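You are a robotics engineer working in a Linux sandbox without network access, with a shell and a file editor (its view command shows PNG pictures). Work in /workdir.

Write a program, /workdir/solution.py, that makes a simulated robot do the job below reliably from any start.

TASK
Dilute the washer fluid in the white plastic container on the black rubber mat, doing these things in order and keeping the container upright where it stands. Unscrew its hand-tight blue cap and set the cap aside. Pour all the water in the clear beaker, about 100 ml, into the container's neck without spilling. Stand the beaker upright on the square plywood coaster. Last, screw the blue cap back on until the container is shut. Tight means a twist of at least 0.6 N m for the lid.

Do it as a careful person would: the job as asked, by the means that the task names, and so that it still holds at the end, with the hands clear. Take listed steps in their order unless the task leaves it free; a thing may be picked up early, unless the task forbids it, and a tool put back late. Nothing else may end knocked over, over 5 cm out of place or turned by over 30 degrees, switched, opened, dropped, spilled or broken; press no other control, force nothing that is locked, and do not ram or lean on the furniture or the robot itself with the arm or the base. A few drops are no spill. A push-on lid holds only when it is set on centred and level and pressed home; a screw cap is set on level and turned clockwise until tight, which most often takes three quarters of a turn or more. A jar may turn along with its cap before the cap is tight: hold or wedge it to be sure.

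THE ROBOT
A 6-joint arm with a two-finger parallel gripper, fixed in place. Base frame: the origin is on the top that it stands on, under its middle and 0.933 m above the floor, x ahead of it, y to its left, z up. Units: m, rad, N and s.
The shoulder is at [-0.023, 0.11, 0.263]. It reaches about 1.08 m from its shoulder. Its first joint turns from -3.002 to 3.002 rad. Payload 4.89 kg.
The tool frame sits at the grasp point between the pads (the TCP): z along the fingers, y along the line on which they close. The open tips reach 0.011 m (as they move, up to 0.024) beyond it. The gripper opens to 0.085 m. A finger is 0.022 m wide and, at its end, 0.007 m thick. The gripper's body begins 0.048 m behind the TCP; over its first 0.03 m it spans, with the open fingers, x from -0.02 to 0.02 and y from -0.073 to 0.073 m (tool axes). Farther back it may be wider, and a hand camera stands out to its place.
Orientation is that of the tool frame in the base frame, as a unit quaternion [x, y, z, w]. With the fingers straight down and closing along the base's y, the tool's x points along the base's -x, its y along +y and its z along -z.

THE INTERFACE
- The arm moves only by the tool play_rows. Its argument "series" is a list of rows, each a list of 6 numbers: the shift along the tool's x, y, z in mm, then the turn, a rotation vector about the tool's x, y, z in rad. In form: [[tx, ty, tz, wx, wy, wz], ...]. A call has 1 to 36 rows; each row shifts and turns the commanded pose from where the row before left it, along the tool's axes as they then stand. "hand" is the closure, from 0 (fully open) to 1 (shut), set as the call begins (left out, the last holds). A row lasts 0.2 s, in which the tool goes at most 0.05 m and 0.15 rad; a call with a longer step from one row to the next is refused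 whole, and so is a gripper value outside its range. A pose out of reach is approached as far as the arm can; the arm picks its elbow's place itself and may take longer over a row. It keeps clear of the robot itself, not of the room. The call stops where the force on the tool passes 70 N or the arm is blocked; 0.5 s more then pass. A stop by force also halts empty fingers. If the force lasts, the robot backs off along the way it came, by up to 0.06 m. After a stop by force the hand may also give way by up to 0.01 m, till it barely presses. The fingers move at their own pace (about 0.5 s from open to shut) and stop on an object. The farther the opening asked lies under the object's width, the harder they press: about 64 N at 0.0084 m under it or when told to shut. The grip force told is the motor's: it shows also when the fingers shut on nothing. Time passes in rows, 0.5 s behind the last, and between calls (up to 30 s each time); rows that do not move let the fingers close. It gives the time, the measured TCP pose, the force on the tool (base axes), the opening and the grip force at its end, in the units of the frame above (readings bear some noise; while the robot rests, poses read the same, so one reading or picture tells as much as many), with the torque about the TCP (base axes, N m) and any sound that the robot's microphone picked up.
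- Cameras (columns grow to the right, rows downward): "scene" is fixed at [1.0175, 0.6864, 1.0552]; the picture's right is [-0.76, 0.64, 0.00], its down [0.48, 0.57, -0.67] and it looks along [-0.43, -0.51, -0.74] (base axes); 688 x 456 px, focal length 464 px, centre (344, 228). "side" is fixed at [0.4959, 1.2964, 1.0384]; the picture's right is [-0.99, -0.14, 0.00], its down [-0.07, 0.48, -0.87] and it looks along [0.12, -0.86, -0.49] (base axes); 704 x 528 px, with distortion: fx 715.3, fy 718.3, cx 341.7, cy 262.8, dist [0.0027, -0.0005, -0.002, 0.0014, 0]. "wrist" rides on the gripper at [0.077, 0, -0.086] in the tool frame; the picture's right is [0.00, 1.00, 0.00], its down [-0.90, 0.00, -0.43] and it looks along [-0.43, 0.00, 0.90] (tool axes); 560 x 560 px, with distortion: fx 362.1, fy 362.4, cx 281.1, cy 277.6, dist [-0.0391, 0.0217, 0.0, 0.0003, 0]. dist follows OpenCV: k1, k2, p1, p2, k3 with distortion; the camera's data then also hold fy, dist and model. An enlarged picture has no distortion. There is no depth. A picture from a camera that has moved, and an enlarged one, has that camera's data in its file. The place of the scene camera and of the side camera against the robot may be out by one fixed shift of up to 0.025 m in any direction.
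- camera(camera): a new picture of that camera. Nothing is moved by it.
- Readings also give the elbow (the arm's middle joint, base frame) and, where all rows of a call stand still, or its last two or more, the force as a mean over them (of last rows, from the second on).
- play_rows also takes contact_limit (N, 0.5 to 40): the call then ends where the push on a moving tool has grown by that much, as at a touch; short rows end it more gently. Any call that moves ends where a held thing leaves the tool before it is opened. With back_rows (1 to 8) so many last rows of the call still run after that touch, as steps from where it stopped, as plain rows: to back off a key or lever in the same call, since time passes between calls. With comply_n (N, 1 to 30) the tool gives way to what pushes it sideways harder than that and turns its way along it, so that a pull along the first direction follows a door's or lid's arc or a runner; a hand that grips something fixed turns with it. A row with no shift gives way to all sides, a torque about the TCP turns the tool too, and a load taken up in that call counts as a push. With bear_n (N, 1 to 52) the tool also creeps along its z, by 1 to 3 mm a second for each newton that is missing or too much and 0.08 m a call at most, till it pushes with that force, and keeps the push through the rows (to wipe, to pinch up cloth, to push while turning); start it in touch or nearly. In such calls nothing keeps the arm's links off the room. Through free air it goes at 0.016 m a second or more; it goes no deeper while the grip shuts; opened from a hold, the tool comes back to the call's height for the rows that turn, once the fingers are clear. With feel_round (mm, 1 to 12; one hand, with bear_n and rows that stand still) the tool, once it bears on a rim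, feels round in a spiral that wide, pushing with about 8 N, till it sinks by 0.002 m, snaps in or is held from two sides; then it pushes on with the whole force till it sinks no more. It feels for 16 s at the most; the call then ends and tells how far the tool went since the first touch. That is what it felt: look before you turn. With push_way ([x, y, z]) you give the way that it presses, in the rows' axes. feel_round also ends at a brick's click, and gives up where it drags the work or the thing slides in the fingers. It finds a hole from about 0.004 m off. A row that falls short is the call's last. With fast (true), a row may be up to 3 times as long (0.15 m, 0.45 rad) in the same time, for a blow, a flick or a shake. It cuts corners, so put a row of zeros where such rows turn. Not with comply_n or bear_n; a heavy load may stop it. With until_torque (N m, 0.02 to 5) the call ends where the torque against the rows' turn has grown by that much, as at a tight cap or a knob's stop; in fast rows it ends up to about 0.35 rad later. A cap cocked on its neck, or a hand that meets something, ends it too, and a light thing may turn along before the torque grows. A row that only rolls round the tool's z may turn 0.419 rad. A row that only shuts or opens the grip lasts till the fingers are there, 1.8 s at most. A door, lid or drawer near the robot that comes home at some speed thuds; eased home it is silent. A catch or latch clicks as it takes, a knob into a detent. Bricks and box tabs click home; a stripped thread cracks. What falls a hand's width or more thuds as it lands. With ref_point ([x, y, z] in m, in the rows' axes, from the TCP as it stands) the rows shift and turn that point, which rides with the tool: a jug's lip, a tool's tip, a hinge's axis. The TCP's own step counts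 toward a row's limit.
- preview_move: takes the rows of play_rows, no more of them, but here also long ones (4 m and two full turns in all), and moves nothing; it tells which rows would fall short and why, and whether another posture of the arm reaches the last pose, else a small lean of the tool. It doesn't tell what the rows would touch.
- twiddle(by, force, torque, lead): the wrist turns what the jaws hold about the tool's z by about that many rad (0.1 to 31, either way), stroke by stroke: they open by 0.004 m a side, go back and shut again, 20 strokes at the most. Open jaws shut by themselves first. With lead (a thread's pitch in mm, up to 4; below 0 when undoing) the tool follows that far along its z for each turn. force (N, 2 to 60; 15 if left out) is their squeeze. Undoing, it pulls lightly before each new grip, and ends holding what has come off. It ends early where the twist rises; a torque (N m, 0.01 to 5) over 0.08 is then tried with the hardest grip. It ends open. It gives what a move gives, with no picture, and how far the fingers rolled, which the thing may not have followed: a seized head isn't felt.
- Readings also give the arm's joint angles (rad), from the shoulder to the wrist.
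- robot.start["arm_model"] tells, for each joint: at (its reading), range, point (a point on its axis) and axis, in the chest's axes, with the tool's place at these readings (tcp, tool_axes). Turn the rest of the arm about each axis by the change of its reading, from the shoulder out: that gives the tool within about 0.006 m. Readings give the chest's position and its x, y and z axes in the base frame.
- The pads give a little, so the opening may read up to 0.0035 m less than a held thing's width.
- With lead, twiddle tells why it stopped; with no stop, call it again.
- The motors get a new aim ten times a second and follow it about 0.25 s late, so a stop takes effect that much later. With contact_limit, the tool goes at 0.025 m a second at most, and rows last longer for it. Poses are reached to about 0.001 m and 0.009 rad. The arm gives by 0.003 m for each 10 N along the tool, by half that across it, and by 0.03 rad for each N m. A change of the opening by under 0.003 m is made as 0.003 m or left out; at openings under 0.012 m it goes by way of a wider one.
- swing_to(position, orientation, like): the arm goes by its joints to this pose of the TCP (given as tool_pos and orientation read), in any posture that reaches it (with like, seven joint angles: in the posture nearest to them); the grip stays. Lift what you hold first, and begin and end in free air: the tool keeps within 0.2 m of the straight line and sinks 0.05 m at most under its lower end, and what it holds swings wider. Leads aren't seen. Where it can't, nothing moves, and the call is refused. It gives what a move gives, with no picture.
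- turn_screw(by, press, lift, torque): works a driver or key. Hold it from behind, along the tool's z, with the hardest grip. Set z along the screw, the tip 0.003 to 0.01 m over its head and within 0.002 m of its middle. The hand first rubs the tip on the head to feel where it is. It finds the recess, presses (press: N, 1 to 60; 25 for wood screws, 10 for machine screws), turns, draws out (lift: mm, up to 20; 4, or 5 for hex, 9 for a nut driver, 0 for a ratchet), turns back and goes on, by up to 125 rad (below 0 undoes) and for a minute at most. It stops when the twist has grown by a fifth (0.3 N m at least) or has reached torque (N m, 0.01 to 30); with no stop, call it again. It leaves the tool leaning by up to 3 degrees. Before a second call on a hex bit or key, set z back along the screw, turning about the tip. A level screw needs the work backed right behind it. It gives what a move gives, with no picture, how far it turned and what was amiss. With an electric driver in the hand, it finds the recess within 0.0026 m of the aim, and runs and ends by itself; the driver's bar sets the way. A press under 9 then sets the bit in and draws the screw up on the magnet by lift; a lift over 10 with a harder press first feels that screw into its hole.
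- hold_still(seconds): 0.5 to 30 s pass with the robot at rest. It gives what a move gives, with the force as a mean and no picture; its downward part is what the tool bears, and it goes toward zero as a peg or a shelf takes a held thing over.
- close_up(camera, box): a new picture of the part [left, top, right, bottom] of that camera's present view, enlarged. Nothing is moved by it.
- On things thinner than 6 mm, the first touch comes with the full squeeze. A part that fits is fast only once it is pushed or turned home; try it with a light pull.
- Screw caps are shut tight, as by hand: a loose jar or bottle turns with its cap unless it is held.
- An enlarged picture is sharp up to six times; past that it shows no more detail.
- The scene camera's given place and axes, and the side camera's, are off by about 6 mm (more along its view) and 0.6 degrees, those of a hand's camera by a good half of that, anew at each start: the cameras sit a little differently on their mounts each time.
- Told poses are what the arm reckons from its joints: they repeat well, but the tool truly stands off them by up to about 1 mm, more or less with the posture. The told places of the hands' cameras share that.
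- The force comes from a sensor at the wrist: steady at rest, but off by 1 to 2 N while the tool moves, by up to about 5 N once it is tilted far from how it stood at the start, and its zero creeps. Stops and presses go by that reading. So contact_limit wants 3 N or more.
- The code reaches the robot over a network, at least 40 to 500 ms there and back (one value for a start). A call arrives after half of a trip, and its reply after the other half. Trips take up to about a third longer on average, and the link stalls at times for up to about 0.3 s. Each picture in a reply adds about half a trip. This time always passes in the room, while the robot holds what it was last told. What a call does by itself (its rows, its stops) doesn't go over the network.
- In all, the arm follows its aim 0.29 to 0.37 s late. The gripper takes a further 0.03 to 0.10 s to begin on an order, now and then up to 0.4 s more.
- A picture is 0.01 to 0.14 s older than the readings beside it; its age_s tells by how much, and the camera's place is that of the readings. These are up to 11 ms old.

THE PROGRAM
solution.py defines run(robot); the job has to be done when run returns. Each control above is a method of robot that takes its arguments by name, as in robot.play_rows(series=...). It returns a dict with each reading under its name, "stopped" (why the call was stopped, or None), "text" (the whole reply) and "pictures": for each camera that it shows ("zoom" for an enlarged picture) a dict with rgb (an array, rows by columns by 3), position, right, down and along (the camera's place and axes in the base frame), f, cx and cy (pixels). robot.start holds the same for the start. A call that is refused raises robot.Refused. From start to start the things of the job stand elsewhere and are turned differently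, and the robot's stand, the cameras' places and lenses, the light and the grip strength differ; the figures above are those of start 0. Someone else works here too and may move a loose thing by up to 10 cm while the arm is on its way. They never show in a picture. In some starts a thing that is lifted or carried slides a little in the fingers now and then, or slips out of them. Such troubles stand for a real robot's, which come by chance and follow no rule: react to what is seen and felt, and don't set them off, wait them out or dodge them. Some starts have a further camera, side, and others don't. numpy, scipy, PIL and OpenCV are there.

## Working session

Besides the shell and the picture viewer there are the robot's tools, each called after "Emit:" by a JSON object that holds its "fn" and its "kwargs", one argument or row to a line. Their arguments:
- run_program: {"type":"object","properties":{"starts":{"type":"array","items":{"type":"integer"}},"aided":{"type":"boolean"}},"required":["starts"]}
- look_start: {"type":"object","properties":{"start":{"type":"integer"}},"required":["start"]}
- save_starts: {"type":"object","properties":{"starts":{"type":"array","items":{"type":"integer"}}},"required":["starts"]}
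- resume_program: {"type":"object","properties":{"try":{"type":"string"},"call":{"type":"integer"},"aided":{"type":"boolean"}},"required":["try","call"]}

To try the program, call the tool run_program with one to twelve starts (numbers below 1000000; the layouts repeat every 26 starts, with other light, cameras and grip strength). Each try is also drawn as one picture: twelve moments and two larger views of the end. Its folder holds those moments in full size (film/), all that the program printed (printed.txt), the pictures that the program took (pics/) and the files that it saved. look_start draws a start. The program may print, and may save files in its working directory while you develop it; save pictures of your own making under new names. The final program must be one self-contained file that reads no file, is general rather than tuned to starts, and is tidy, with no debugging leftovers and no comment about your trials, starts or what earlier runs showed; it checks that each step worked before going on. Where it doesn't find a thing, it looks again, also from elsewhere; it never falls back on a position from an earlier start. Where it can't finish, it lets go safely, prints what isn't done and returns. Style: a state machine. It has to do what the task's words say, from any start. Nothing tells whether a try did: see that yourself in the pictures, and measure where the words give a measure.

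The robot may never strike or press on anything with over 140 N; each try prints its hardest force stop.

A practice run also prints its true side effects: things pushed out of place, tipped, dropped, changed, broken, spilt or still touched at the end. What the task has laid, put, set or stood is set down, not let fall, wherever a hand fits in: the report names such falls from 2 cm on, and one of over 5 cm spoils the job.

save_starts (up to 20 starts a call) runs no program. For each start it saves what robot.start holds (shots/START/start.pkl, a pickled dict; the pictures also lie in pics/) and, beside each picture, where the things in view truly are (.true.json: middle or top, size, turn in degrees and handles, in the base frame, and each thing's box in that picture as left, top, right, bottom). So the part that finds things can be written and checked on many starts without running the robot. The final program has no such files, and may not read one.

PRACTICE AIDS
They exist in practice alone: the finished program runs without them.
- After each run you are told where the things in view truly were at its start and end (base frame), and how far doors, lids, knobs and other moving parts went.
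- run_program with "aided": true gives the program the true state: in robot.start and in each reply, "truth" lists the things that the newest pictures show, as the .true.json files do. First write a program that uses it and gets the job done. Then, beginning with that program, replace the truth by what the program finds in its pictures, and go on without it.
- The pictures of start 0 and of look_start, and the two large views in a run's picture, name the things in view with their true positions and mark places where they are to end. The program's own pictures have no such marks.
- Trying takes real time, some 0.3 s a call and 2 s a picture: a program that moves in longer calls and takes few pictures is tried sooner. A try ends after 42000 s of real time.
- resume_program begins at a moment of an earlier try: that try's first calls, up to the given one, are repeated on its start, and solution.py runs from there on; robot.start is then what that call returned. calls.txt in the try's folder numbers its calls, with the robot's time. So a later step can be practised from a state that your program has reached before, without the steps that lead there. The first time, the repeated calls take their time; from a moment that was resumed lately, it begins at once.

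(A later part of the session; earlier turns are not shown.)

```bash
cd /workdir/dev; ls; cat p0_head.py p1_model.py
```

```text
dbg.py
e1.py
e2.py
e3.py
e4.py
exp_base.py
load.py
mats.pkl
mk.sh
mont.py
p0_head.py
p1_model.py
p2_plan.py
p3_view.py
p5_motion.py
t_mat.py
t_model.py
t_plan.py
t_plan2.py
util.py
v.py
"""Dilute the washer fluid: uncap the container, pour the beaker's water in, stand the beaker
on the coaster and screw the cap back on.

The file runs from the bottom layer up: geometry, a model of the arm and the room, planning,
vision, motion, and last the state machine that does the job. Units are m, rad, N and s, and
places are in the base frame unless a comment says otherwise.
"""
import itertools
from dataclasses import dataclass, replace

import cv2
import numpy as np
from scipy import ndimage, optimize
from scipy.sparse.csgraph import dijkstra
from scipy.spatial.transform import Rotation

# Sizes of the things of the job.
MAT_TOP, MAT_LENGTH, MAT_WIDTH = 0.016, 0.93, 0.5
JUG_RADIUS, SHOULDER_APEX, SHOULDER_SLOPE = 0.102, 0.296, 0.55
NECK_RADIUS, NECK_TOP = 0.0215, 0.299
CAP_RADIUS, CAP_HEIGHT, CAP_TOP = 0.024, 0.022, 0.303
BEAKER_RADIUS, BEAKER_HEIGHT, SPOUT_RADIUS = 0.035, 0.095, 0.0395
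COASTER_SIDE, COASTER_TOP = 0.09, 0.024
FULL_OPENING = 0.085

UP = np.array([0.0, 0.0, 1.0])


# ------------------------------------------------------------------------------------ geometry

def unit(v):
    return v / np.maximum(np.linalg.norm(v, axis=-1, keepdims=True), 1e-12)


def dot(a, b):
    return np.sum(a * b, axis=-1)


def wrap(angle):
    return (angle + np.pi) % (2 * np.pi) - np.pi


def heading(angle):
    """Level unit vector(s) at this angle from the base's x."""
    angle = np.asarray(angle, float)
    return np.stack([np.cos(angle), np.sin(angle), np.zeros_like(angle)], axis=-1)


def at_height(place, z):
    return np.array([place[0], place[1], z])


def frame(position=(0.0, 0.0, 0.0), turn=(0.0, 0.0, 0.0)):
    """4 x 4 pose(s) from position(s) and rotation vector(s)."""
    position, turn = np.broadcast_arrays(np.asarray(position, float), np.asarray(turn, float))
    pose = np.zeros(position.shape[:-1] + (4, 4))
    rotations = Rotation.from_rotvec(np.array(turn).reshape(-1, 3)).as_matrix()
    pose[..., :3, :3] = rotations.reshape(position.shape[:-1] + (3, 3))
    pose[..., :3, 3] = position
    pose[..., 3, 3] = 1.0
    return pose


def about(axis, angle):
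    return np.asarray(angle, float)[..., None] * np.eye(3)[axis]


def tool_pose(position, azimuth, pitch, roll=0.0):
    """Fingers along the azimuth, pitched down; the camera is on top (or ahead) at roll 0."""
    return (frame(position, about(2, azimuth)) @ frame(turn=about(1, np.pi / 2 + np.asarray(pitch)))
            @ frame(turn=about(2, np.pi + np.asarray(roll))))


def shifted(pose, shift):
    return frame(shift) @ pose


def carry_points(pose, points):
    """Points given in the frame(s) of pose, expressed in the parent frame."""
    return points @ np.swapaxes(pose[..., :3, :3], -1, -2) + pose[..., None, :3, 3]


def difference(a, b):
    """Shift and rotation vector that lead from pose a to pose b, in a's axes."""
    step = np.linalg.inv(a) @ b
    return step[:3, 3], Rotation.from_matrix(step[:3, :3]).as_rotvec()


def straight(a, b, step=0.01, turn_step=0.05):
    """Poses on the straight way from a (left out) to b."""
    shift, turn = difference(a, b)
    count = int(max(np.linalg.norm(shift) / step, np.linalg.norm(turn) / turn_step)) + 1
    share = np.arange(1, count + 1)[:, None] / count
    return a @ frame(share * shift, share * turn)


def circle(radius, z, count):
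    return radius * heading(np.arange(count) * 2 * np.pi / count) + z * UP


def segment_distance(points, a, b):
    span = b - a
    share = np.clip(dot(points - a, span) / dot(span, span), 0.0, 1.0)
    return np.linalg.norm(points - a - share[..., None] * span, axis=-1)


# ------------------------------------------------------------------------ the arm and the room

def hand_balls(opening):
    """Balls (x, y, z, radius; tool frame) that cover the hand at this opening."""
    half = opening / 2
    tip = 0.011 + 0.26 * (FULL_OPENING - opening)
    balls = [(0, 0, -0.088, 0.036), (0, 0, -0.12, 0.04), (-0.042, 0, -0.105, 0.03),
             (0.083, 0, -0.1, 0.023), (0.055, 0, -0.118, 0.012)]
    for side in (1, -1):
        balls += [(x, side * (half + 0.004), tip - back, 0.005)
                  for x in (-0.007, 0.007) for back in (0.004, 0.016, 0.028)]
        balls += [(x, side * (half + out), tip - 0.047, 0.011) for x in (-0.007, 0.007) for out in (0.008, 0.022)]
        balls += [(0, side * (half / 2 + 0.039), -0.058, 0.016), (0, side * 0.055, -0.085, 0.018),
                  (0, side * 0.028, -0.07, 0.021)]
    return np.array(balls)


def beaker_balls(pose):
    """Small balls on the wall of a beaker whose foot has this pose."""
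    rings = [circle(BEAKER_RADIUS, z, 16) for z in np.linspace(0.0, BEAKER_HEIGHT, 6)]
    points = carry_points(pose, np.vstack(rings))
    return np.column_stack([points, np.full(len(points), 0.001)])


class Arm:
    """Kinematics of the six-joint arm, with the sizes that the robot tells.

    Joint vectors hold the six joints that move. `wrist` (1 or -1) is the sign of the fifth,
    which tells the two postures of a pose apart.
    """
    MOVING = [0, 1, 3, 4, 5, 6]

    def __init__(self, start):
        model = start["arm_model"]
        point, axis = np.array(model["point"]), np.array(model["axis"])
        self.shoulder = point[0] + np.array(start["chest position"])
        self.upper = np.linalg.norm(np.cross(point[3] - point[1], axis[1]))
        self.fore = np.linalg.norm(np.cross(point[4] - point[3], axis[1]))
        self.upper_side, self.fore_side, self.hand_side = (point[[1, 4, 5]] - point[0]) @ axis[1]
        self.wrist_link = (point[5] - point[6]) @ axis[5]
        self.hand_length = (np.array(model["tcp"]) - point[5]) @ axis[6]
        self.low, self.high = np.array(model["range"])[self.MOVING].T + [[0.06], [-0.06]]
        # Keep the elbow from swinging out behind, from locking straight and from folding up.
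        self.low[1], self.low[2], self.high[2] = -0.6, 0.25, 2.62

    def bearing(self, place):
        return np.arctan2(place[1] - self.shoulder[1], place[0] - self.shoulder[0])

    def joints(self, poses, wrist):
        """Joint angles for the poses; NaN where the arm cannot or should not go."""
        x, z = poses[..., :3, 0], poses[..., :3, 2]
        centre = poses[..., :3, 3] - self.hand_length * z - self.shoulder
        with np.errstate(invalid="ignore"):
            base = (np.arctan2(centre[..., 1], centre[..., 0])
                    - np.arcsin(self.hand_side / np.hypot(centre[..., 0], centre[..., 1])))
            out, side = heading(base), heading(base + np.pi / 2)
            link = wrist * unit(np.cross(z, side))
            reach = centre - self.wrist_link * link
            ahead, above = dot(reach, out), reach[..., 2]
            elbow = np.arccos((ahead ** 2 + above ** 2 - self.upper ** 2 - self.fore ** 2)
                              / (2 * self.upper * self.fore))
            lift = np.arctan2(ahead, above) - np.arctan2(self.fore * np.sin(elbow),
                                                         self.upper + self.fore * np.cos(elbow))
            middle = (self.low[3] + self.high[3]) / 2
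            bend = wrap(lift + elbow + np.pi / 2 - np.arctan2(dot(link, out), link[..., 2]) - middle) + middle
            q = np.stack([base, lift, elbow, bend, wrist * np.arccos(dot(z, side)),
                          np.arctan2(-dot(x, np.cross(z, link)), -dot(x, link))], axis=-1)
        return np.where(self.allowed(q)[..., None], q, np.nan)

    def allowed(self, q):
        return np.all((q >= self.low) & (q <= self.high), axis=-1) & (np.abs(np.sin(q[..., 4])) > 0.3)

    def chain(self, q):
        """Tool pose(s), and the links as (one end, other end, radius)."""
        out, side = heading(q[..., 0]), heading(q[..., 0] + np.pi / 2)

        def leaning(angle):
            return np.sin(angle)[..., None] * out + np.cos(angle)[..., None] * UP

        elbow = self.shoulder + self.upper * leaning(q[..., 1])
        reach = elbow + self.fore * leaning(q[..., 1] + q[..., 2])
        link = leaning(q[..., 1] + q[..., 2] - q[..., 3] + np.pi / 2)
        knuckle = reach + self.hand_side * side
        centre = knuckle + self.wrist_link * link
        z = np.cos(q[..., 4:5]) * side + np.sin(q[..., 4:5]) * np.cross(side, link)
        x = -np.cos(q[..., 5:6]) * link - np.sin(q[..., 5:6]) * np.cross(z, link)
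        pose = np.zeros(q.shape[:-1] + (4, 4))
        pose[..., :3, :] = np.stack([x, np.cross(z, x), z, centre + self.hand_length * z], axis=-1)
        pose[..., 3, 3] = 1.0
        links = [(self.shoulder + self.upper_side * side, elbow + self.upper_side * side, 0.058),
                 (elbow + (self.upper_side + 0.02) * side, elbow, 0.064),
                 (elbow + self.fore_side * side, reach + self.fore_side * side, 0.046),
                 (reach - 0.015 * side, knuckle, 0.044),
                 (knuckle - 0.025 * link, centre, 0.044),
                 (centre - 0.025 * z, centre + 0.095 * z, 0.043)]
        return pose, links

    def gap(self, q, room, balls):
        """Least distance of the arm and the hand's balls from the room and from the arm itself."""
        gaps = np.full(q.shape[:-1], -1.0)
        valid = self.allowed(q)
        if not valid.any():
            return gaps
        pose, links = self.chain(q[valid])
        points, radii = [], []
        for (a, b, radius), count in zip(links, (6, 3, 10, 4, 4, 4)):
            points.append(a[:, None] + np.linspace(0, 1, count)[:, None] * (b - a)[:, None])
            radii.append(np.full(count, radius))
        points.append(carry_points(pose, balls[:, :3]))
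        radii.append(balls[:, 3])
        least = (room.distance(np.hstack(points)) - np.hstack(radii)).min(axis=1)
        column = (at_height(self.shoulder, 0.0), self.shoulder + 0.02 * UP, 0.085)
        post = (np.array([-0.1, -0.17, 0.0]), np.array([-0.1, -0.17, 1.5]), 0.035)
        for (a, b, radius), first in ((column, 3), (post, 0), (links[0], 3), (links[2], 6)):
            apart = segment_distance(np.hstack(points[first:]), a[..., None, :], b[..., None, :])
            least = np.minimum(least, (apart - np.hstack(radii[first:])).min(axis=1) - radius - 0.015)
        gaps[valid] = least
        return gaps


@dataclass(frozen=True)
class Mat:
    """The rubber mat; `back` is the bearing from its middle to the wall behind it."""
    middle: np.ndarray
    back: float

    def local(self, points):
        """Distances from the middle toward the wall, and along it."""
        offset = points[..., :2] - self.middle[:2]
        return offset @ heading(self.back)[:2], offset @ heading(self.back + np.pi / 2)[:2]

    def inset(self, points):
        across, along = self.local(points)
        return np.minimum(MAT_WIDTH / 2 - np.abs(across), MAT_LENGTH / 2 - np.abs(along))


@dataclass(frozen=True)
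class Room:
    """What the arm has to keep clear of. `stands` lists (place, radius, top) of lower things."""
    mat: Mat
    jug: np.ndarray
    stands: tuple = ()
    wall_doubt: float = 0.0

    def jug_distance(self, points):
        radius, z = np.hypot(points[..., 0] - self.jug[0], points[..., 1] - self.jug[1]), points[..., 2]
        shoulder = (z - SHOULDER_APEX + SHOULDER_SLOPE * radius) / np.hypot(1, SHOULDER_SLOPE)
        neck = np.hypot(np.maximum(radius - NECK_RADIUS, 0), np.maximum(z - NECK_TOP, 0))
        return np.minimum(np.maximum(radius - JUG_RADIUS, shoulder), neck)

    def distance(self, points):
        x, y, z = np.moveaxis(points, -1, 0)
        across, _ = self.mat.local(points)
        wall = MAT_WIDTH / 2 - across - self.wall_doubt
        aisle = np.maximum(across + MAT_WIDTH / 2 + 0.12, z - 0.14)
        plate = np.maximum(np.maximum(np.abs(x) - 0.15, np.abs(y + 0.045) - 0.18), z - 0.11)
        least = np.minimum.reduce([z - MAT_TOP, wall, aisle, plate, self.jug_distance(points)])
        for place, radius, top in self.stands:
            least = np.minimum(least, np.maximum(np.hypot(x - place[0], y - place[1]) - radius, z - top))
        return least
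```

```bash
cd /workdir/dev; cat p2_plan.py p3_view.py
```

```text
# ------------------------------------------------------------------------------------ planning

TRAVEL_GAP = 0.022                          # kept from everything on free ways
WORK_GAP = 0.012                            # kept while reaching for or setting down the beaker
POUR_GAP = 0.007                            # kept between the container and the beaker or hand
BACK_OFF = 0.075                            # length of the straight way in to the beaker and out again
LIFT = 0.05
LIP_SHORT = 0.008                           # the lip stays this far short of the neck's middle
TILTS = np.radians(np.arange(0, 106, 3))
FLOWING = TILTS > np.radians(56)


def roadmap(start, goal, between, samples, distance):
    """Joint path from start to goal by way of the samples; between(a, b) is None where blocked."""
    direct = between(start, goal)
    if direct is not None:
        return direct
    nodes = np.vstack([start, goal, samples()])
    cost = distance(nodes[:, None], nodes[None]) + 0.15
    cost[0, 1] = 0.0
    known = {}
    for _ in range(400):
        before = dijkstra(cost, indices=0, return_predecessors=True)[1]
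        if before[1] < 0:
            break
        order = [1]
        while order[0] != 0:
            order.insert(0, before[order[0]])
        for edge in zip(order, order[1:]):
            if edge not in known:
                known[edge] = between(nodes[edge[0]], nodes[edge[1]])
            if known[edge] is None:
                cost[edge] = 0.0
                break
        else:
            return np.vstack([known[edge] for edge in zip(order, order[1:])])
    return None


def free_route(arm, room, balls, start, goal):
    """Joint path between two postures on the same side of the wrist, or None."""
    need = min(TRAVEL_GAP, arm.gap(np.array([start, goal]), room, balls).min() - 0.002)
    weights = np.array([1.0, 1.0, 0.7, 0.4, 0.4, 0.15])

    def between(a, b):
        path = np.linspace(a, b, int(np.abs((b - a) * weights).sum() / 0.02) + 2)
        return path if arm.gap(path, room, balls).min() >= need else None

    def samples():
        rng = np.random.default_rng(0)
        q = start + rng.random((1500, 1)) * (goal - start)
        q += rng.normal(size=q.shape) * [0.3, 0.35, 0.35, 0.5, 0.4, 0.4] * rng.random((1500, 1)) * 1.5
        return q[(arm.gap(q, room, balls) > TRAVEL_GAP + 0.01) & (q[:, 4] * start[4] > 0)][:120]

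    return roadmap(start, goal, between, samples, lambda a, b: np.linalg.norm((a - b) * weights, axis=-1))


@dataclass(frozen=True)
class Hold:
    """How the beaker sits in the hand: `beaker` is the pose of its foot in the tool frame."""
    wrist: int
    beaker: np.ndarray

    @classmethod
    def from_side(cls, wrist, pitch, roll):
        depth = min(0.045, (0.045 - BEAKER_RADIUS * np.cos(pitch)) / np.sin(pitch))
        tool = tool_pose((BEAKER_HEIGHT - depth) * UP, 0.0, pitch, roll) @ frame([0, 0, -0.003])
        return cls(wrist, np.linalg.inv(tool))

    @property
    def hand(self):
        return hand_balls(2 * BEAKER_RADIUS)

    @property
    def balls(self):
        return np.vstack([self.hand, beaker_balls(self.beaker)])

    def upright(self, foot, yaw):
        """Tool pose(s) that put the beaker upright on this spot."""
        return frame(foot, about(2, yaw)) @ np.linalg.inv(self.beaker)


def carry_route(arm, room, hold, start, goal):
    """Joint path between two tool poses on which the beaker stays upright, or None."""
    balls = hold.balls

    def node(pose):
        foot = pose @ hold.beaker
        place, bearing = foot[:3, 3], arm.bearing(foot[:3, 3])
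        return np.array([bearing, np.linalg.norm((place - arm.shoulder)[:2]), place[2],
                         np.arctan2(foot[1, 0], foot[0, 0]) - bearing])

    def joints(nodes):
        feet = at_height(arm.shoulder, 0.0) + nodes[:, 1:2] * heading(nodes[:, 0]) + nodes[:, 2:3] * UP
        return arm.joints(hold.upright(feet, nodes[:, 0] + nodes[:, 3]), hold.wrist)

    def span(a, b):
        return np.concatenate([(b - a)[..., :3], wrap(b - a)[..., 3:]], axis=-1)

    def distance(a, b):
        return np.linalg.norm(span(a, b) * [0.8, 1.0, 1.0, 0.25], axis=-1)

    def between(a, b):
        path = joints(np.linspace(a, a + span(a, b), int(distance(a, b) / 0.01) + 2))
        smooth = np.abs(np.diff(path, axis=0)).max() < 0.3
        return path if smooth and arm.gap(path, room, balls).min() >= need else None

    def samples():
        rng = np.random.default_rng(0)
        low, high = np.minimum(*ends) - [0.4, 0.2, 0, 0], np.maximum(*ends) + [0.4, 0.1, 0.15, 0]
        nodes = rng.uniform([*low[:3], -np.pi], [*high[:3], np.pi], (1500, 4))
        return nodes[arm.gap(joints(nodes), room, balls) > TRAVEL_GAP + 0.01][:120]

    ends = np.array([node(start), node(goal)])
    need = min(TRAVEL_GAP, arm.gap(joints(ends), room, balls).min() - 0.002)
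    return roadmap(ends[0], ends[1], between, samples, distance) if need > 0 else None


def path_gap(arm, room, balls, poses, wrist):
    """Least gap along each of the paths (last axis of the poses); -1 for one the arm can't follow."""
    q = arm.joints(poses, wrist)
    smooth = np.abs(np.diff(q, axis=-2)).max(axis=(-1, -2)) < 0.5
    gaps = np.full(smooth.shape, -1.0)
    gaps[smooth] = arm.gap(q[smooth], room, balls).min(axis=-1)
    return gaps


def standing_yaws(arm, room, hold, foot):
    """(gap, yaw) of the ways to take or leave the beaker on this spot, the roomiest first."""
    yaws = arm.bearing(foot) + np.radians(np.arange(-180, 180, 7.5))
    there = hold.upright(foot, yaws)[:, None]
    way_in = there @ frame(about(2, np.linspace(-BACK_OFF, 0.0, 3)))
    way_up = frame(about(2, np.linspace(0.0, LIFT, 2))) @ there
    gaps = path_gap(arm, room, hand_balls(FULL_OPENING), np.concatenate([way_in, way_up], axis=1), hold.wrist)
    return sorted(((gap, yaw) for gap, yaw in zip(gaps, yaws) if gap >= WORK_GAP), reverse=True)


class Pour:
    """Tilting the held beaker about one point of its rim, `side` being that point's bearing on it."""

    def __init__(self, room, hold, side, lip_radius=BEAKER_RADIUS):
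        lip = lip_radius * heading(side) + BEAKER_HEIGHT * UP
        self.from_lip = np.linalg.inv(hold.beaker @ frame(lip, about(2, side)))
        self.neck = at_height(room.jug, NECK_TOP)
        # At each tilt the lip comes as low as the container's shoulder and neck allow.
        balls, rises = hold.balls, np.arange(0.01, 0.13, 0.002)
        points = carry_points(self.poses(0.0, TILTS, 0.0), balls[:, :3])
        gaps = (room.jug_distance(points + rises[:, None, None, None] * UP) - balls[:, 3]).min(axis=-1)
        needed = POUR_GAP + np.where(FLOWING, 0.0, 0.015 * (1 - TILTS / TILTS[FLOWING][0]))
        lowest = np.where(gaps < needed, rises[:, None] + 0.002, rises[0]).max(axis=0)
        self.rises = np.maximum.accumulate(lowest[::-1])[::-1]
        self.fall = self.rises[FLOWING].mean()

    def poses(self, azimuth, tilts, rises=None):
        rises = np.interp(tilts, TILTS, self.rises) if rises is None else rises
        lips = np.asarray(rises)[..., None] * UP - [LIP_SHORT, 0.0, 0.0]
        return frame(self.neck, about(2, azimuth)) @ frame(lips, about(1, tilts)) @ self.from_lip


def pour_azimuths(arm, room, hold, pour):
    """(gap, azimuth) of the directions in which the arm can make this pour, the roomiest first."""
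    azimuths = np.radians(np.arange(0, 360, 10))
    poses = pour.poses(azimuths[:, None], TILTS[::-1][::3])
    # The hand's gap from the container is the pour's own affair; here only the arm's counts.
    gaps = np.minimum(path_gap(arm, room, np.array([[0.0, 0.0, -0.12, 0.04]]), poses, hold.wrist),
                      path_gap(arm, replace(room, jug=np.full(3, 9.0)), hold.balls, poses, hold.wrist))
    return sorted(((gap, azimuth) for gap, azimuth in zip(gaps, azimuths) if gap >= WORK_GAP), reverse=True)


# -------------------------------------------------------------------------------------- vision

def hand_hulls(opening):
    """Corners (tool frame) of convex pieces that cover what the wrist camera sees of the hand."""
    half = opening / 2
    tip = 0.011 + 0.26 * (FULL_OPENING - opening)

    def box(depth, ys, zs):
        return list(itertools.product((-depth, depth), ys, zs))

    hulls = [box(0.03, (-0.036, 0.036), (-0.07, -0.049))]
    for side in (1, -1):
        hulls.append(box(0.012, (side * (half - 0.002), side * (half + 0.009)), (tip - 0.04, tip + 0.001)))
        hulls.append(box(0.02, (side * (half - 0.001), side * (half + 0.032)), (tip - 0.052, tip - 0.036))
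                     + box(0.02, (side * 0.008, side * 0.075), (-0.066,)))
    return [np.array(hull) for hull in hulls]


class View:
    """One picture with its camera. `tool` and `opening` are given for the wrist camera."""

    def __init__(self, picture, tool=None, opening=None):
        self.rgb = np.ascontiguousarray(picture["rgb"][..., :3])
        self.told = np.eye(4)
        self.told[:3] = np.column_stack([picture[k] for k in ("right", "down", "along", "position")])
        self.told[:3, :3] = Rotation.from_matrix(self.told[:3, :3]).as_matrix()
        self.pose = self.told
        self.focal = np.array([picture["f"], picture.get("fy", picture["f"])])
        self.centre = np.array([picture["cx"], picture["cy"]]) - 0.5
        self.dist = np.array(picture.get("dist", np.zeros(5)), float)
        self.tool, self.opening = tool, opening
        self.cache = {}

    def correct(self, error):
        """Apply the error of the camera's mount: a shift and a turn in its own axes."""
        self.pose = self.told @ frame(error[:3], error[3:])
        self.cache.pop("usable", None)
        return self

    @property
    def position(self):
        return self.pose[:3, 3]

    def project(self, points):
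        """Pixels of the points; far outside the picture for those behind or beside the camera."""
        local = (points - self.position) @ self.pose[:3, :3]
        depth = np.maximum(local[..., 2], 1e-3)
        x, y = np.clip(local[..., 0] / depth, -3, 3), np.clip(local[..., 1] / depth, -3, 3)
        k1, k2, p1, p2, _ = self.dist
        r2 = np.minimum(x * x + y * y, 1.5)
        scale = 1 + r2 * (k1 + k2 * r2)
        bent = np.stack([x * scale + 2 * p1 * x * y + p2 * (r2 + 2 * x * x),
                         y * scale + p1 * (r2 + 2 * y * y) + 2 * p2 * x * y], axis=-1)
        return np.where(local[..., 2:] > 1e-3, bent * self.focal + self.centre, -1e4)

    def on_plane(self, pixel, z):
        """The point at height z that this pixel shows, and whether it lies before the camera."""
        flat = ((np.asarray(pixel, float) - self.centre) / self.focal).reshape(1, 1, 2)
        ray = self.pose[:3, :3] @ np.append(cv2.undistortPoints(flat, np.eye(3), self.dist), 1.0)
        reach = (z - self.position[2]) / ray[2]
        return self.position + reach * ray, reach > 0

    def scale_at(self, point):
        """Pixels per metre at the point."""
        return self.focal[0] / max((point - self.position) @ self.pose[:3, 2], 0.02)

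    def cached(self, key, make):
        if key not in self.cache:
            self.cache[key] = make()
        return self.cache[key]

    @property
    def usable(self):
        """1 where the picture shows the room, 0 on the hand and at the border."""
        def make():
            mask = np.zeros(self.rgb.shape[:2], np.uint8)
            mask[2:-2, 2:-2] = 1
            for hull in hand_hulls(self.opening) if self.tool is not None else ():
                corners = self.project(carry_points(self.tool, hull)).astype(np.int32)
                cv2.fillConvexPoly(mask, cv2.convexHull(corners), 0)
            return cv2.erode(mask, np.ones((7, 7), np.uint8)).astype(np.float32)
        return self.cached("usable", make)

    @property
    def kinds(self):
        """Three layers that tell how much each pixel looks dark, wooden and pale."""
        def make():
            smooth = cv2.GaussianBlur(self.rgb.astype(np.float32), (0, 0), 1.0)
            level = smooth.max(axis=2)
            warmth = (smooth[..., 0] - smooth[..., 2]) / (level + 10)
            wooden = np.clip((warmth - 0.2) / 0.1, 0, 1) * np.clip((level - 50) / 30, 0, 1)
            bright = np.clip((level - 85) / 30, 0, 1)
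            return np.dstack([(1 - wooden) * (1 - bright), wooden, (1 - wooden) * bright])
        return self.cached("kinds", make) * self.usable[..., None]

    @property
    def blueness(self):
        """Above 0 where the picture is as blue as the cap."""
        def make():
            red, green, blue = np.moveaxis(cv2.GaussianBlur(self.rgb.astype(np.float32), (0, 0), 0.8), -1, 0)
            return np.minimum((blue - red) / (blue + 20) - 0.3, (blue - green) / (blue + 20) - 0.17)
        return self.cached("blueness", make)


def sample(image, pixels):
    """The image's values at the pixels, 0 outside it."""
    flat = pixels.reshape(-1, 2).astype(np.float32)
    padded = np.vstack([flat, np.zeros((-len(flat) % 1024, 2), np.float32)]).reshape(-1, 1024, 2)
    values = cv2.remap(image, padded, None, cv2.INTER_LINEAR)
    return values.reshape((-1,) + image.shape[2:])[:len(flat)].reshape(pixels.shape[:-1] + image.shape[2:])


def floor_grid(xs, ys, z):
    x, y = np.meshgrid(xs, ys, indexing="ij")
    return np.stack([x, y, np.full_like(x, z)], axis=-1)


def mat_pattern(step):
    """Points round the mat's edge (x toward the wall) and their weights for dark, wooden, pale."""
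    reach_x, reach_y = round((MAT_WIDTH / 2 + 0.08) / step), round((MAT_LENGTH / 2 + 0.08) / step)
    points = floor_grid(np.arange(-reach_x, reach_x + 1) * step, np.arange(-reach_y, reach_y + 1) * step, MAT_TOP)
    inset = Mat(np.zeros(3), 0.0).inset(points)
    weights = np.zeros(points.shape, np.float32)
    weights[inset > 0] = (0.2, -0.5, 0.0)
    weights[(inset > 0) & (inset < 0.08)] = (1.0, -1.0, -0.3)
    weights[inset < 0] = (-1.0, 1.0, -0.3)
    weights[points[..., 0] > MAT_WIDTH / 2] = (-0.5, 0.5, 0.0)
    weights[points[..., 0] > MAT_WIDTH / 2 + 0.025] = (-1.0, -1.0, 1.0)
    return points, weights


def find_mat(views, guess=None):
    """The dark rectangle with wood on three sides and the wall behind it, or None."""
    layers = [view.kinds for view in views]

    def seen(points):
        return sum(sample(layer, view.project(points)) for view, layer in zip(views, layers))

    if guess is None:
        step, best = 0.02, -np.inf
        span = np.arange(-80, 81) * step
        plan, weights = seen(floor_grid(span, span, MAT_TOP)), mat_pattern(step)[1]
        for back in np.radians(np.arange(0, 360, 3)):
            grid = carry_points(frame(turn=about(2, back)), floor_grid(span, span, 0.0))
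            turned = sample(plan, grid[..., 1::-1] / step + 80)
            score = sum(cv2.filter2D(turned[..., k], -1, weights[..., k]) for k in range(3))
            score[np.linalg.norm(grid, axis=-1) > 1.3] = -np.inf
            if score.max() > best:
                best, guess = score.max(), Mat(grid.reshape(-1, 3)[score.argmax()], back)

    points, weights = mat_pattern(0.008)

    def placed(x):
        return seen(carry_points(frame([x[0], x[1], 0.0], about(2, x[2])), points))

    start = np.array([guess.middle[0], guess.middle[1], guess.back])
    fit = optimize.minimize(lambda x: -np.sum(placed(x) * weights), start, method="Nelder-Mead", options={
        "initial_simplex": start + np.vstack([np.zeros(3), np.diag([0.02, 0.02, 0.04])]), "xatol": 5e-4, "fatol": 1})
    kinds = placed(fit.x)
    agreement = -fit.fun / max(np.sum(kinds.sum(axis=-1) * weights.max(axis=-1)), 1.0)
    front, back = (kinds[side * points[..., 0] > MAT_WIDTH / 2 + 0.025].sum() for side in (-1, 1))
    if agreement < 0.5 or max(front, back) < 100:
        return None
    return Mat(at_height(fit.x, MAT_TOP), fit.x[2])


def blue_spots(view, z):
    """Places at height z of the blue patches that have about the size and shape of the cap."""
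    count, _, stats, middles = cv2.connectedComponentsWithStats(
        ((view.blueness > 0) & (view.usable > 0)).astype(np.uint8))
    spots = []
    for (_, _, width, height, area), middle in zip(stats[1:count], middles[1:count]):
        place, ahead = view.on_plane(middle, z)
        size = area / (np.pi * (CAP_RADIUS * view.scale_at(place)) ** 2)
        if ahead and 0.45 < size < 2.0 and area > 0.55 * width * height and max(width, height) < 2.2 * min(width, height):
            spots.append(place)
    return spots
```

```bash
cd /workdir/dev; cat p5_motion.py dbg.py load.py util.py mk.sh; cat e4.py
```

```text
# -------------------------------------------------------------------------------------- motion

class Trouble(Exception):
    """A step did not work out."""


class Driver:
    """Moves the arm through poses, and keeps the latest readings."""
    MOST_ROWS = 36

    def __init__(self, robot):
        self.robot = robot
        self.arm = Arm(robot.start)
        self.reading = robot.start
        self.aim = self.pose

    @property
    def pose(self):
        return frame(self.reading["tool_pos"], Rotation.from_quat(self.reading["orientation"]).as_rotvec())

    @property
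    def joints(self):
        return np.array(self.reading["joint angles"])[Arm.MOVING]

    @property
    def wrist(self):
        return 1 if self.joints[4] > 0 else -1

    @property
    def width(self):
        return self.reading["width"]

    def call(self, control, **arguments):
        """Run a control that moves the tool by itself; the next rows start from where it ends."""
        self.reading = getattr(self.robot, control)(**arguments)
        self.aim = self.pose
        return self.reading

    def play(self, poses, **options):
        """One call through these poses. False if it was stopped or fell short."""
        steps = [difference(a, b) for a, b in zip([self.aim, *poses[:-1]], poses)]
        self.reading = self.robot.play_rows(
            series=[[*(1000 * shift).tolist(), *turn.tolist()] for shift, turn in steps], **options)
        shift, turn = difference(poses[-1], self.pose)
        arrived = not self.reading["stopped"] and np.linalg.norm(shift) < 0.008 and np.linalg.norm(turn) < 0.06
        # Rows add to the commanded pose, which is not told: let its estimate follow the readings.
        self.aim = poses[-1] @ frame(0.25 * shift, 0.25 * turn) if arrived else self.pose
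        return arrived

    def follow(self, poses, speed=0.035, turning=0.1, **options):
        """Go along closely spaced poses, easing in and out; the speeds are per row."""
        poses = np.concatenate([self.aim[None], poses])
        steps = [difference(a, b) for a, b in zip(poses, poses[1:])]
        effort = np.cumsum([0.0] + [max(np.linalg.norm(shift) / speed, np.linalg.norm(turn) / turning, 1e-6)
                                    for shift, turn in steps])
        calls = int(effort[-1] / (self.MOST_ROWS - 4)) + 1
        for part in range(calls):
            count = int(effort[-1] / calls) + 4
            pace = np.minimum(np.minimum(np.arange(count) + 1, count - np.arange(count)), 4)
            marks = np.interp((part + np.cumsum(pace) / pace.sum()) * effort[-1] / calls, effort, np.arange(len(poses)))
            rows = []
            for mark in marks:
                index = min(int(mark), len(steps) - 1)
                rows.append(poses[index] @ frame(*((mark - index) * np.array(steps[index]))))
            if not self.play(rows, **options):
                return False
        return True

    def move(self, poses, **options):
        if not self.follow(poses, **options):
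            raise Trouble(f"the arm did not arrive ({self.reading['stopped'] or 'it fell short'})")

    def line(self, pose, **options):
        self.move(straight(self.aim, pose), **options)

    def route(self, path, **options):
        if path is None:
            raise Trouble("there is no free way for the arm")
        self.move(self.arm.chain(path)[0], **options)

    def grip(self, opening):
        self.reading = self.robot.play_rows(series=[[0.0] * 6], hand=float(1 - opening / FULL_OPENING))

    def rest(self, seconds):
        """Stand still; gives the mean force."""
        self.reading = self.robot.hold_still(seconds=seconds)
        return np.array(self.reading.get("mean force", self.reading["ft_force"]))


# ---- development only
np.set_printoptions(precision=4, suppress=True, linewidth=170)
import pickle, time
class Spy:
    def __init__(s, robot):
        s.r=robot; s.Refused=robot.Refused; s.start=robot.start; s.truth={}; s.n=0; s.last=robot.start; s.shots=[]; s.take(robot.start,'start',{})
        if 'arm_model' not in s.start: s.start=dict(s.start,arm_model=ARM_MODEL)
    def take(s,o,name,k):
        for t in o.get('truth') or []: s.truth[t['name']]=t
        if 'tool_pos' in o:
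            s.last=o
            extra=[l for l in o['text'].split('\n') if l.split(':')[0] not in ('clock','tool_pos','orientation','ft_force','wrist_torque','width','grip_force','joint angles','elbow','chest position','chest axes',"joints allow a turn about the tool's z of",'truth')]
            print('  #%d %s%s t=%.0f'%(s.n,name,{a:(round(b,3) if isinstance(b,float) else b) for a,b in k.items() if a not in('series','like','position','orientation')} or '',o['clock']),o['tool_pos'],'F',o['ft_force'],'M',o['wrist_torque'],'w',o['width'],'g',o['grip_force'],' | '.join(extra)[:260])
        for c,p in o.get('pictures',{}).items():
            s.shots.append(dict(n=s.n,camera=c if c!='zoom' else 'zoom_'+k['camera'],pic={a:b for a,b in p.items() if a!='rgb'},png=cv2.imencode('.png',p['rgb'])[1],reading={a:s.last[a] for a in ('tool_pos','orientation','width','clock')},truth=dict(s.truth),tag=getattr(s,'tag','')))
    def save(s): pickle.dump(s.shots,open('shots.pkl','wb'))
    def __getattr__(s,name):
        if name=='tag': raise AttributeError
        f=getattr(s.r,name)
        def call(**k):
            s.n+=1; o=f(**k); s.take(o,name,k); return o
        return call
ARM_MODEL={'at': [0.64717, -0.31852, 0.0, 1.48493, 1.16693, 1.57045, 0.64717], 'range': [[-2.96706, 2.96706], [-1.65806, 1.95477], [0.0, 0.0], [0.03491, 2.86234], [-1.15192, 4.76475], [-2.96706, 2.96706], [-3.05433, 3.05433]], 'point': [[0.06, 0.0, 0.0], [-0.0232, 0.1101, 0.0], [-0.0232, 0.1101, 0.0], [-0.0504, -0.0747, 0.4037], [0.2371, 0.1427, 0.5579], [0.1606, 0.244, 0.5579], [0.2403, 0.3043, 0.4579]], 'axis': [[0.0, 0.0, 1.0], [-0.603, 0.7977, 0.0], [0.0, 0.0, 0.0], [-0.603, 0.7977, 0.0], [0.603, -0.7977, 0.0], [-0.7977, -0.603, -0.0004], [0.0001, 0.0005, -1.0]], 'slides': [False, False, False, False, False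, False, False], 'tcp': [0.2404, 0.3044, 0.3159], 'tool_axes': [[-1.0, 0.0, -0.0001], [0.0, 1.0, 0.0005], [0.0001, 0.0005, -1.0]]}
from util import *
import time
for _f in sorted(glob.glob('/workdir/dev/p[0-9]_*.py')): exec(compile(open(_f).read(),_f,'exec'))
def toolpose(s): return frame(s['tool_pos'],Rotation.from_quat(s['orientation']).as_rotvec())
def startviews(s): return {c:(View(p,toolpose(s),s['width']) if c=='wrist' else View(p)) for c,p in s['pictures'].items()}
import numpy as np,cv2,pickle,json,glob,os
np.set_printoptions(precision=4, suppress=True, linewidth=160)
def loadpic(f):
    d=json.load(open(f.replace('.png','.json'))); d={k:(np.array(v) if isinstance(v,list) else v) for k,v in d.items()}
    d['rgb']=cv2.imread(f)[...,::-1].copy(); return d
def start(i): return pickle.load(open(f'/workdir/shots/{i}/start.pkl','rb'))
def truth(i):
    T={}
    for f in glob.glob(f'/workdir/shots/{i}/pics/*.true.json'):
        for t in json.load(open(f))['things']: T[t['name']]=t
    return T
def proj(p,P):
    d=np.asarray(P,float)-p['position']; z=d@p['along']; x=d@p['right']/z; y=d@p['down']/z
    k=p.get('dist',np.zeros(5)); r=x*x+y*y; s=1+k[0]*r+k[1]*r*r
    return np.stack([p['f']*(x*s+2*k[2]*x*y+k[3]*(r+2*x*x))+p['cx'],p.get('fy',p['f'])*(y*s+k[2]*(r+2*y*y)+2*k[3]*x*y)+p['cy']],-1)
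def ortho(p,x0,x1,y0,y1,z,res):
    X,Y=np.meshgrid(np.arange(x0,x1,res),np.arange(y1,y0,-res)); uv=proj(p,np.stack([X,Y,X*0+z],-1)).astype(np.float32)
    return cv2.remap(p['rgb'],uv[...,0],uv[...,1],cv2.INTER_CUBIC)[...,::-1].copy()
#!/bin/bash
cd /workdir/dev; cat p[0-9]_*.py "$@" > ../solution.py

def run(robot):
    import builtins; builtins.print=lambda *a,**k:None
    r=Spy(robot); d=Driver(r); arm=d.arm
    j=np.array([0.873,0.029,0]); room=Room(Mat(np.array([0.83,0.125,0]),np.pi/2),j)
    hold=Hold.from_side(1,np.radians(40),np.pi)
    side=np.radians(2.8 if SIDE is None else SIDE)
    pour=Pour(room,hold,side,SPOUT_RADIUS if SIDE is None else BEAKER_RADIUS); pour.rises=pour.rises+EXTRA
    az=np.radians(120 if SIDE else 90)
    import builtins; builtins.print=lambda *a,**k:None
    d.route(carry_route(arm,room,hold,d.aim,pour.poses(az,0.0)),speed=0.025,turning=0.08)
    d.move(pour.poses(az,np.radians(np.arange(2,57,2))),speed=0.01,turning=0.05)
    for a,c,n in STAGES:
        d.play(pour.poses(az,np.radians(np.linspace(a,c,n+1)[1:])))
    d.rest(2); d.move(pour.poses(az,np.radians(np.arange(104,-1,-2))),speed=0.01,turning=0.08)
    d.line(shifted(d.aim,[-0.15,0.05,0.0]))
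    s=r.camera(camera='scene')['pictures']['scene']; u=View(s).project(at_height(j,0.2)).tolist()
    r.close_up(camera='scene',box=[int(u[0]-90),int(u[1]-90),int(u[0]+90),int(u[1]+90)])
```

```bash
cd /workdir; ls; ls runs 2>/dev/null | head -40; ls work | head -60; cat dev/mont.py; cat dev/e3.py; cat dev/t_plan2.py
```

```text
dev
pics
runs
shots
solution.py
start0
work
003_start7
004_start25
005_start19
006_start19
007_start19
008_start19
009_start19
010_start19
011_start19
012_start19
013_start19
014_start19
015_start19
016_start19
017_start19
a.png
b.png
beakers.png
m_scene0.png
m_scene1.png
m_side0.png
m_side1.png
m_wrist0.png
m_wrist1.png
import sys,cv2,numpy as np,os
out,cols,w=sys.argv[1],int(sys.argv[2]),int(sys.argv[3]); ims=[]
for f in sys.argv[4:]:
    im=cv2.imread(f); im=cv2.resize(im,(w,int(w*im.shape[0]/im.shape[1])),interpolation=cv2.INTER_AREA if w<im.shape[1] else cv2.INTER_CUBIC)
    p=f.split('/'); cv2.putText(im,(p[-3][-8:]+' ' if len(p)>2 else '')+p[-1][:-4],(4,14),0,0.45,(0,255,255),1); ims.append(im)
h=max(i.shape[0] for i in ims); ims=[np.pad(i,((0,h-i.shape[0]),(0,0),(0,0))) for i in ims]
while len(ims)%cols: ims.append(ims[0]*0)
cv2.imwrite(out,np.vstack([np.hstack(ims[r:r+cols]) for r in range(0,len(ims),cols)]))

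def run(robot):
    r=Spy(robot); d=Driver(r); arm=d.arm
    j=at_height(r.truth['washer fluid container']['centre'],0); b=at_height(r.truth['water beaker']['centre'],MAT_TOP); spout=np.radians(r.truth['water beaker']['yaw'])
    room=Room(Mat(np.array([0.83,0.122,0]),np.pi/2),j,((b,0.04,0.111),))
    def goto(T,w=0.085): d.route(free_route(arm,room,hand_balls(w),d.joints,arm.joints(T,1)))
    if robot.start['clock']<1:
        T=tool_pose(at_height(j,CAP_TOP+0.003),arm.bearing(j),np.pi/2,np.pi+2.2)
        goto(shifted(T,0.05*UP)); d.line(T,speed=0.01); d.grip(0.0)
        d.call('twiddle',by=-14,force=30,lead=-3,torque=2.0)
        d.line(shifted(d.aim,0.05*UP),speed=0.01)
        T=tool_pose([0.55,0.2,MAT_TOP+CAP_HEIGHT+0.003],0.3,np.pi/2,np.pi); goto(shifted(T,0.04*UP),0.048)
        d.follow(straight(d.aim,shifted(T,-0.01*UP)),speed=0.004,contact_limit=4); d.grip(0.085); d.line(shifted(d.aim,0.2*UP))
        return
    best=None
    for roll in (np.pi,0):
        hold=Hold.from_side(1,np.radians(PITCH),roll)
        for gap,yaw in standing_yaws(arm,replace(room,stands=()),hold,b):
            sp=wrap(spout-yaw)
            if gap>0.025 and (best is None or abs(sp)<best[0]): best=(abs(sp),hold,yaw,sp,roll)
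    _,hold,yaw,sp,roll=best; print('yaw',np.degrees(yaw),'spout side',np.degrees(sp),roll)
    T=hold.upright(b,yaw); goto(T@frame([0,0,-BACK_OFF])); r.camera(camera='wrist'); d.line(T,speed=0.01); d.rest(2); d.grip(0.0); r.camera(camera='wrist')
    d.line(shifted(T,LIFT*UP),speed=0.01); d.rest(3); r.camera(camera='wrist'); room=replace(room,stands=())
    side=sp if SIDE is None else np.radians(SIDE)
    pour=Pour(room,hold,side,SPOUT_RADIUS if SIDE is None else BEAKER_RADIUS); pour.rises=pour.rises+EXTRA; print(pour.rises)
    gap,az=pour_azimuths(arm,room,hold,pour)[0]; print(gap,np.degrees(az))
    d.route(carry_route(arm,room,hold,d.aim,pour.poses(az,0.0)),speed=0.025,turning=0.08); d.rest(3); r.camera(camera='wrist')
    d.move(pour.poses(az,np.radians(np.arange(2,57,2))),speed=0.01,turning=0.05); r.camera(camera='wrist'); 
    for a,c in STAGES:
        d.play(pour.poses(az,np.radians(np.linspace(a,c,37)[1:]))); r.camera(camera='wrist')
        u=View(r.start['pictures']['scene'] if 'scene' in r.start['pictures'] else r.camera(camera='scene')['pictures']['scene']).project(at_height(j,0.33)).tolist()
        r.close_up(camera='scene',box=[int(u[0]-70),int(u[1]-60),int(u[0]+70),int(u[1]+60)])
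    d.rest(2); d.move(pour.poses(az,np.radians(np.arange(104,-1,-2))),speed=0.01,turning=0.08); d.rest(3); r.camera(camera='wrist')
PITCH=40; SIDE=60; EXTRA=0.0; STAGES=[(56,80),(80,105)]
from load import *
M=pickle.load(open('mats.pkl','rb'))
arm=Arm(start(0))
room=Room(Mat(*M[0]),np.array([0.59,0.055,0]))
for p in (70,80):
    h=Hold.from_side(1,np.radians(p),np.pi); print(p,[int(1000*Pour(room,h,np.radians(s)).fall) for s in np.arange(0,91,15)])
def best(room,spot,wrist,rolls,ps):
    return max([g[0][0] for r in rolls for p in ps for g in [standing_yaws(arm,room,Hold.from_side(wrist,np.radians(p),r),spot)] if g] or [0])
rng=np.random.default_rng(0); res=[]
for i in range(26):
    T=truth(i); j=at_height(T['washer fluid container']['centre'],0); b=at_height(T['water beaker']['centre'],MAT_TOP); c=at_height(T['blank coaster']['centre'],COASTER_TOP)
    mat=Mat(*M[i]); room=Room(mat,j,(),-0.005)
    if i in (2,11,15): print(i,[(p,[int(1000*best(room,s,1,[np.pi],[p])) for s in (b,c)]) for p in (30,40,50,60,70,80)])
    for k in range(12):
        s=(b,c)[k%2]+heading(rng.uniform(0,7))*rng.uniform(0.04,0.1)
        if mat.inset(s)<0.045 or np.linalg.norm((s-j)[:2])<0.16: continue
        r=[best(room,s,1,[np.pi],(30,40,50,60,70,80))]
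        r+=[max(r[0],best(room,s,1,[0],(20,30,40,50,60,70,80))) if r[0]<0.02 else r[0]]
        r+=[max(r[0],best(room,s,-1,[0,np.pi],(10,20,30,40,50,60))) if r[0]<0.02 else r[0]]
        res.append(r)
        if r[0]<0.02: print(i,'bc'[k%2],s[:2],'r %.2f'%np.linalg.norm((s-arm.shoulder)[:2]),np.round(r,3))
print(len(res),(np.array(res)==0).sum(0))
```

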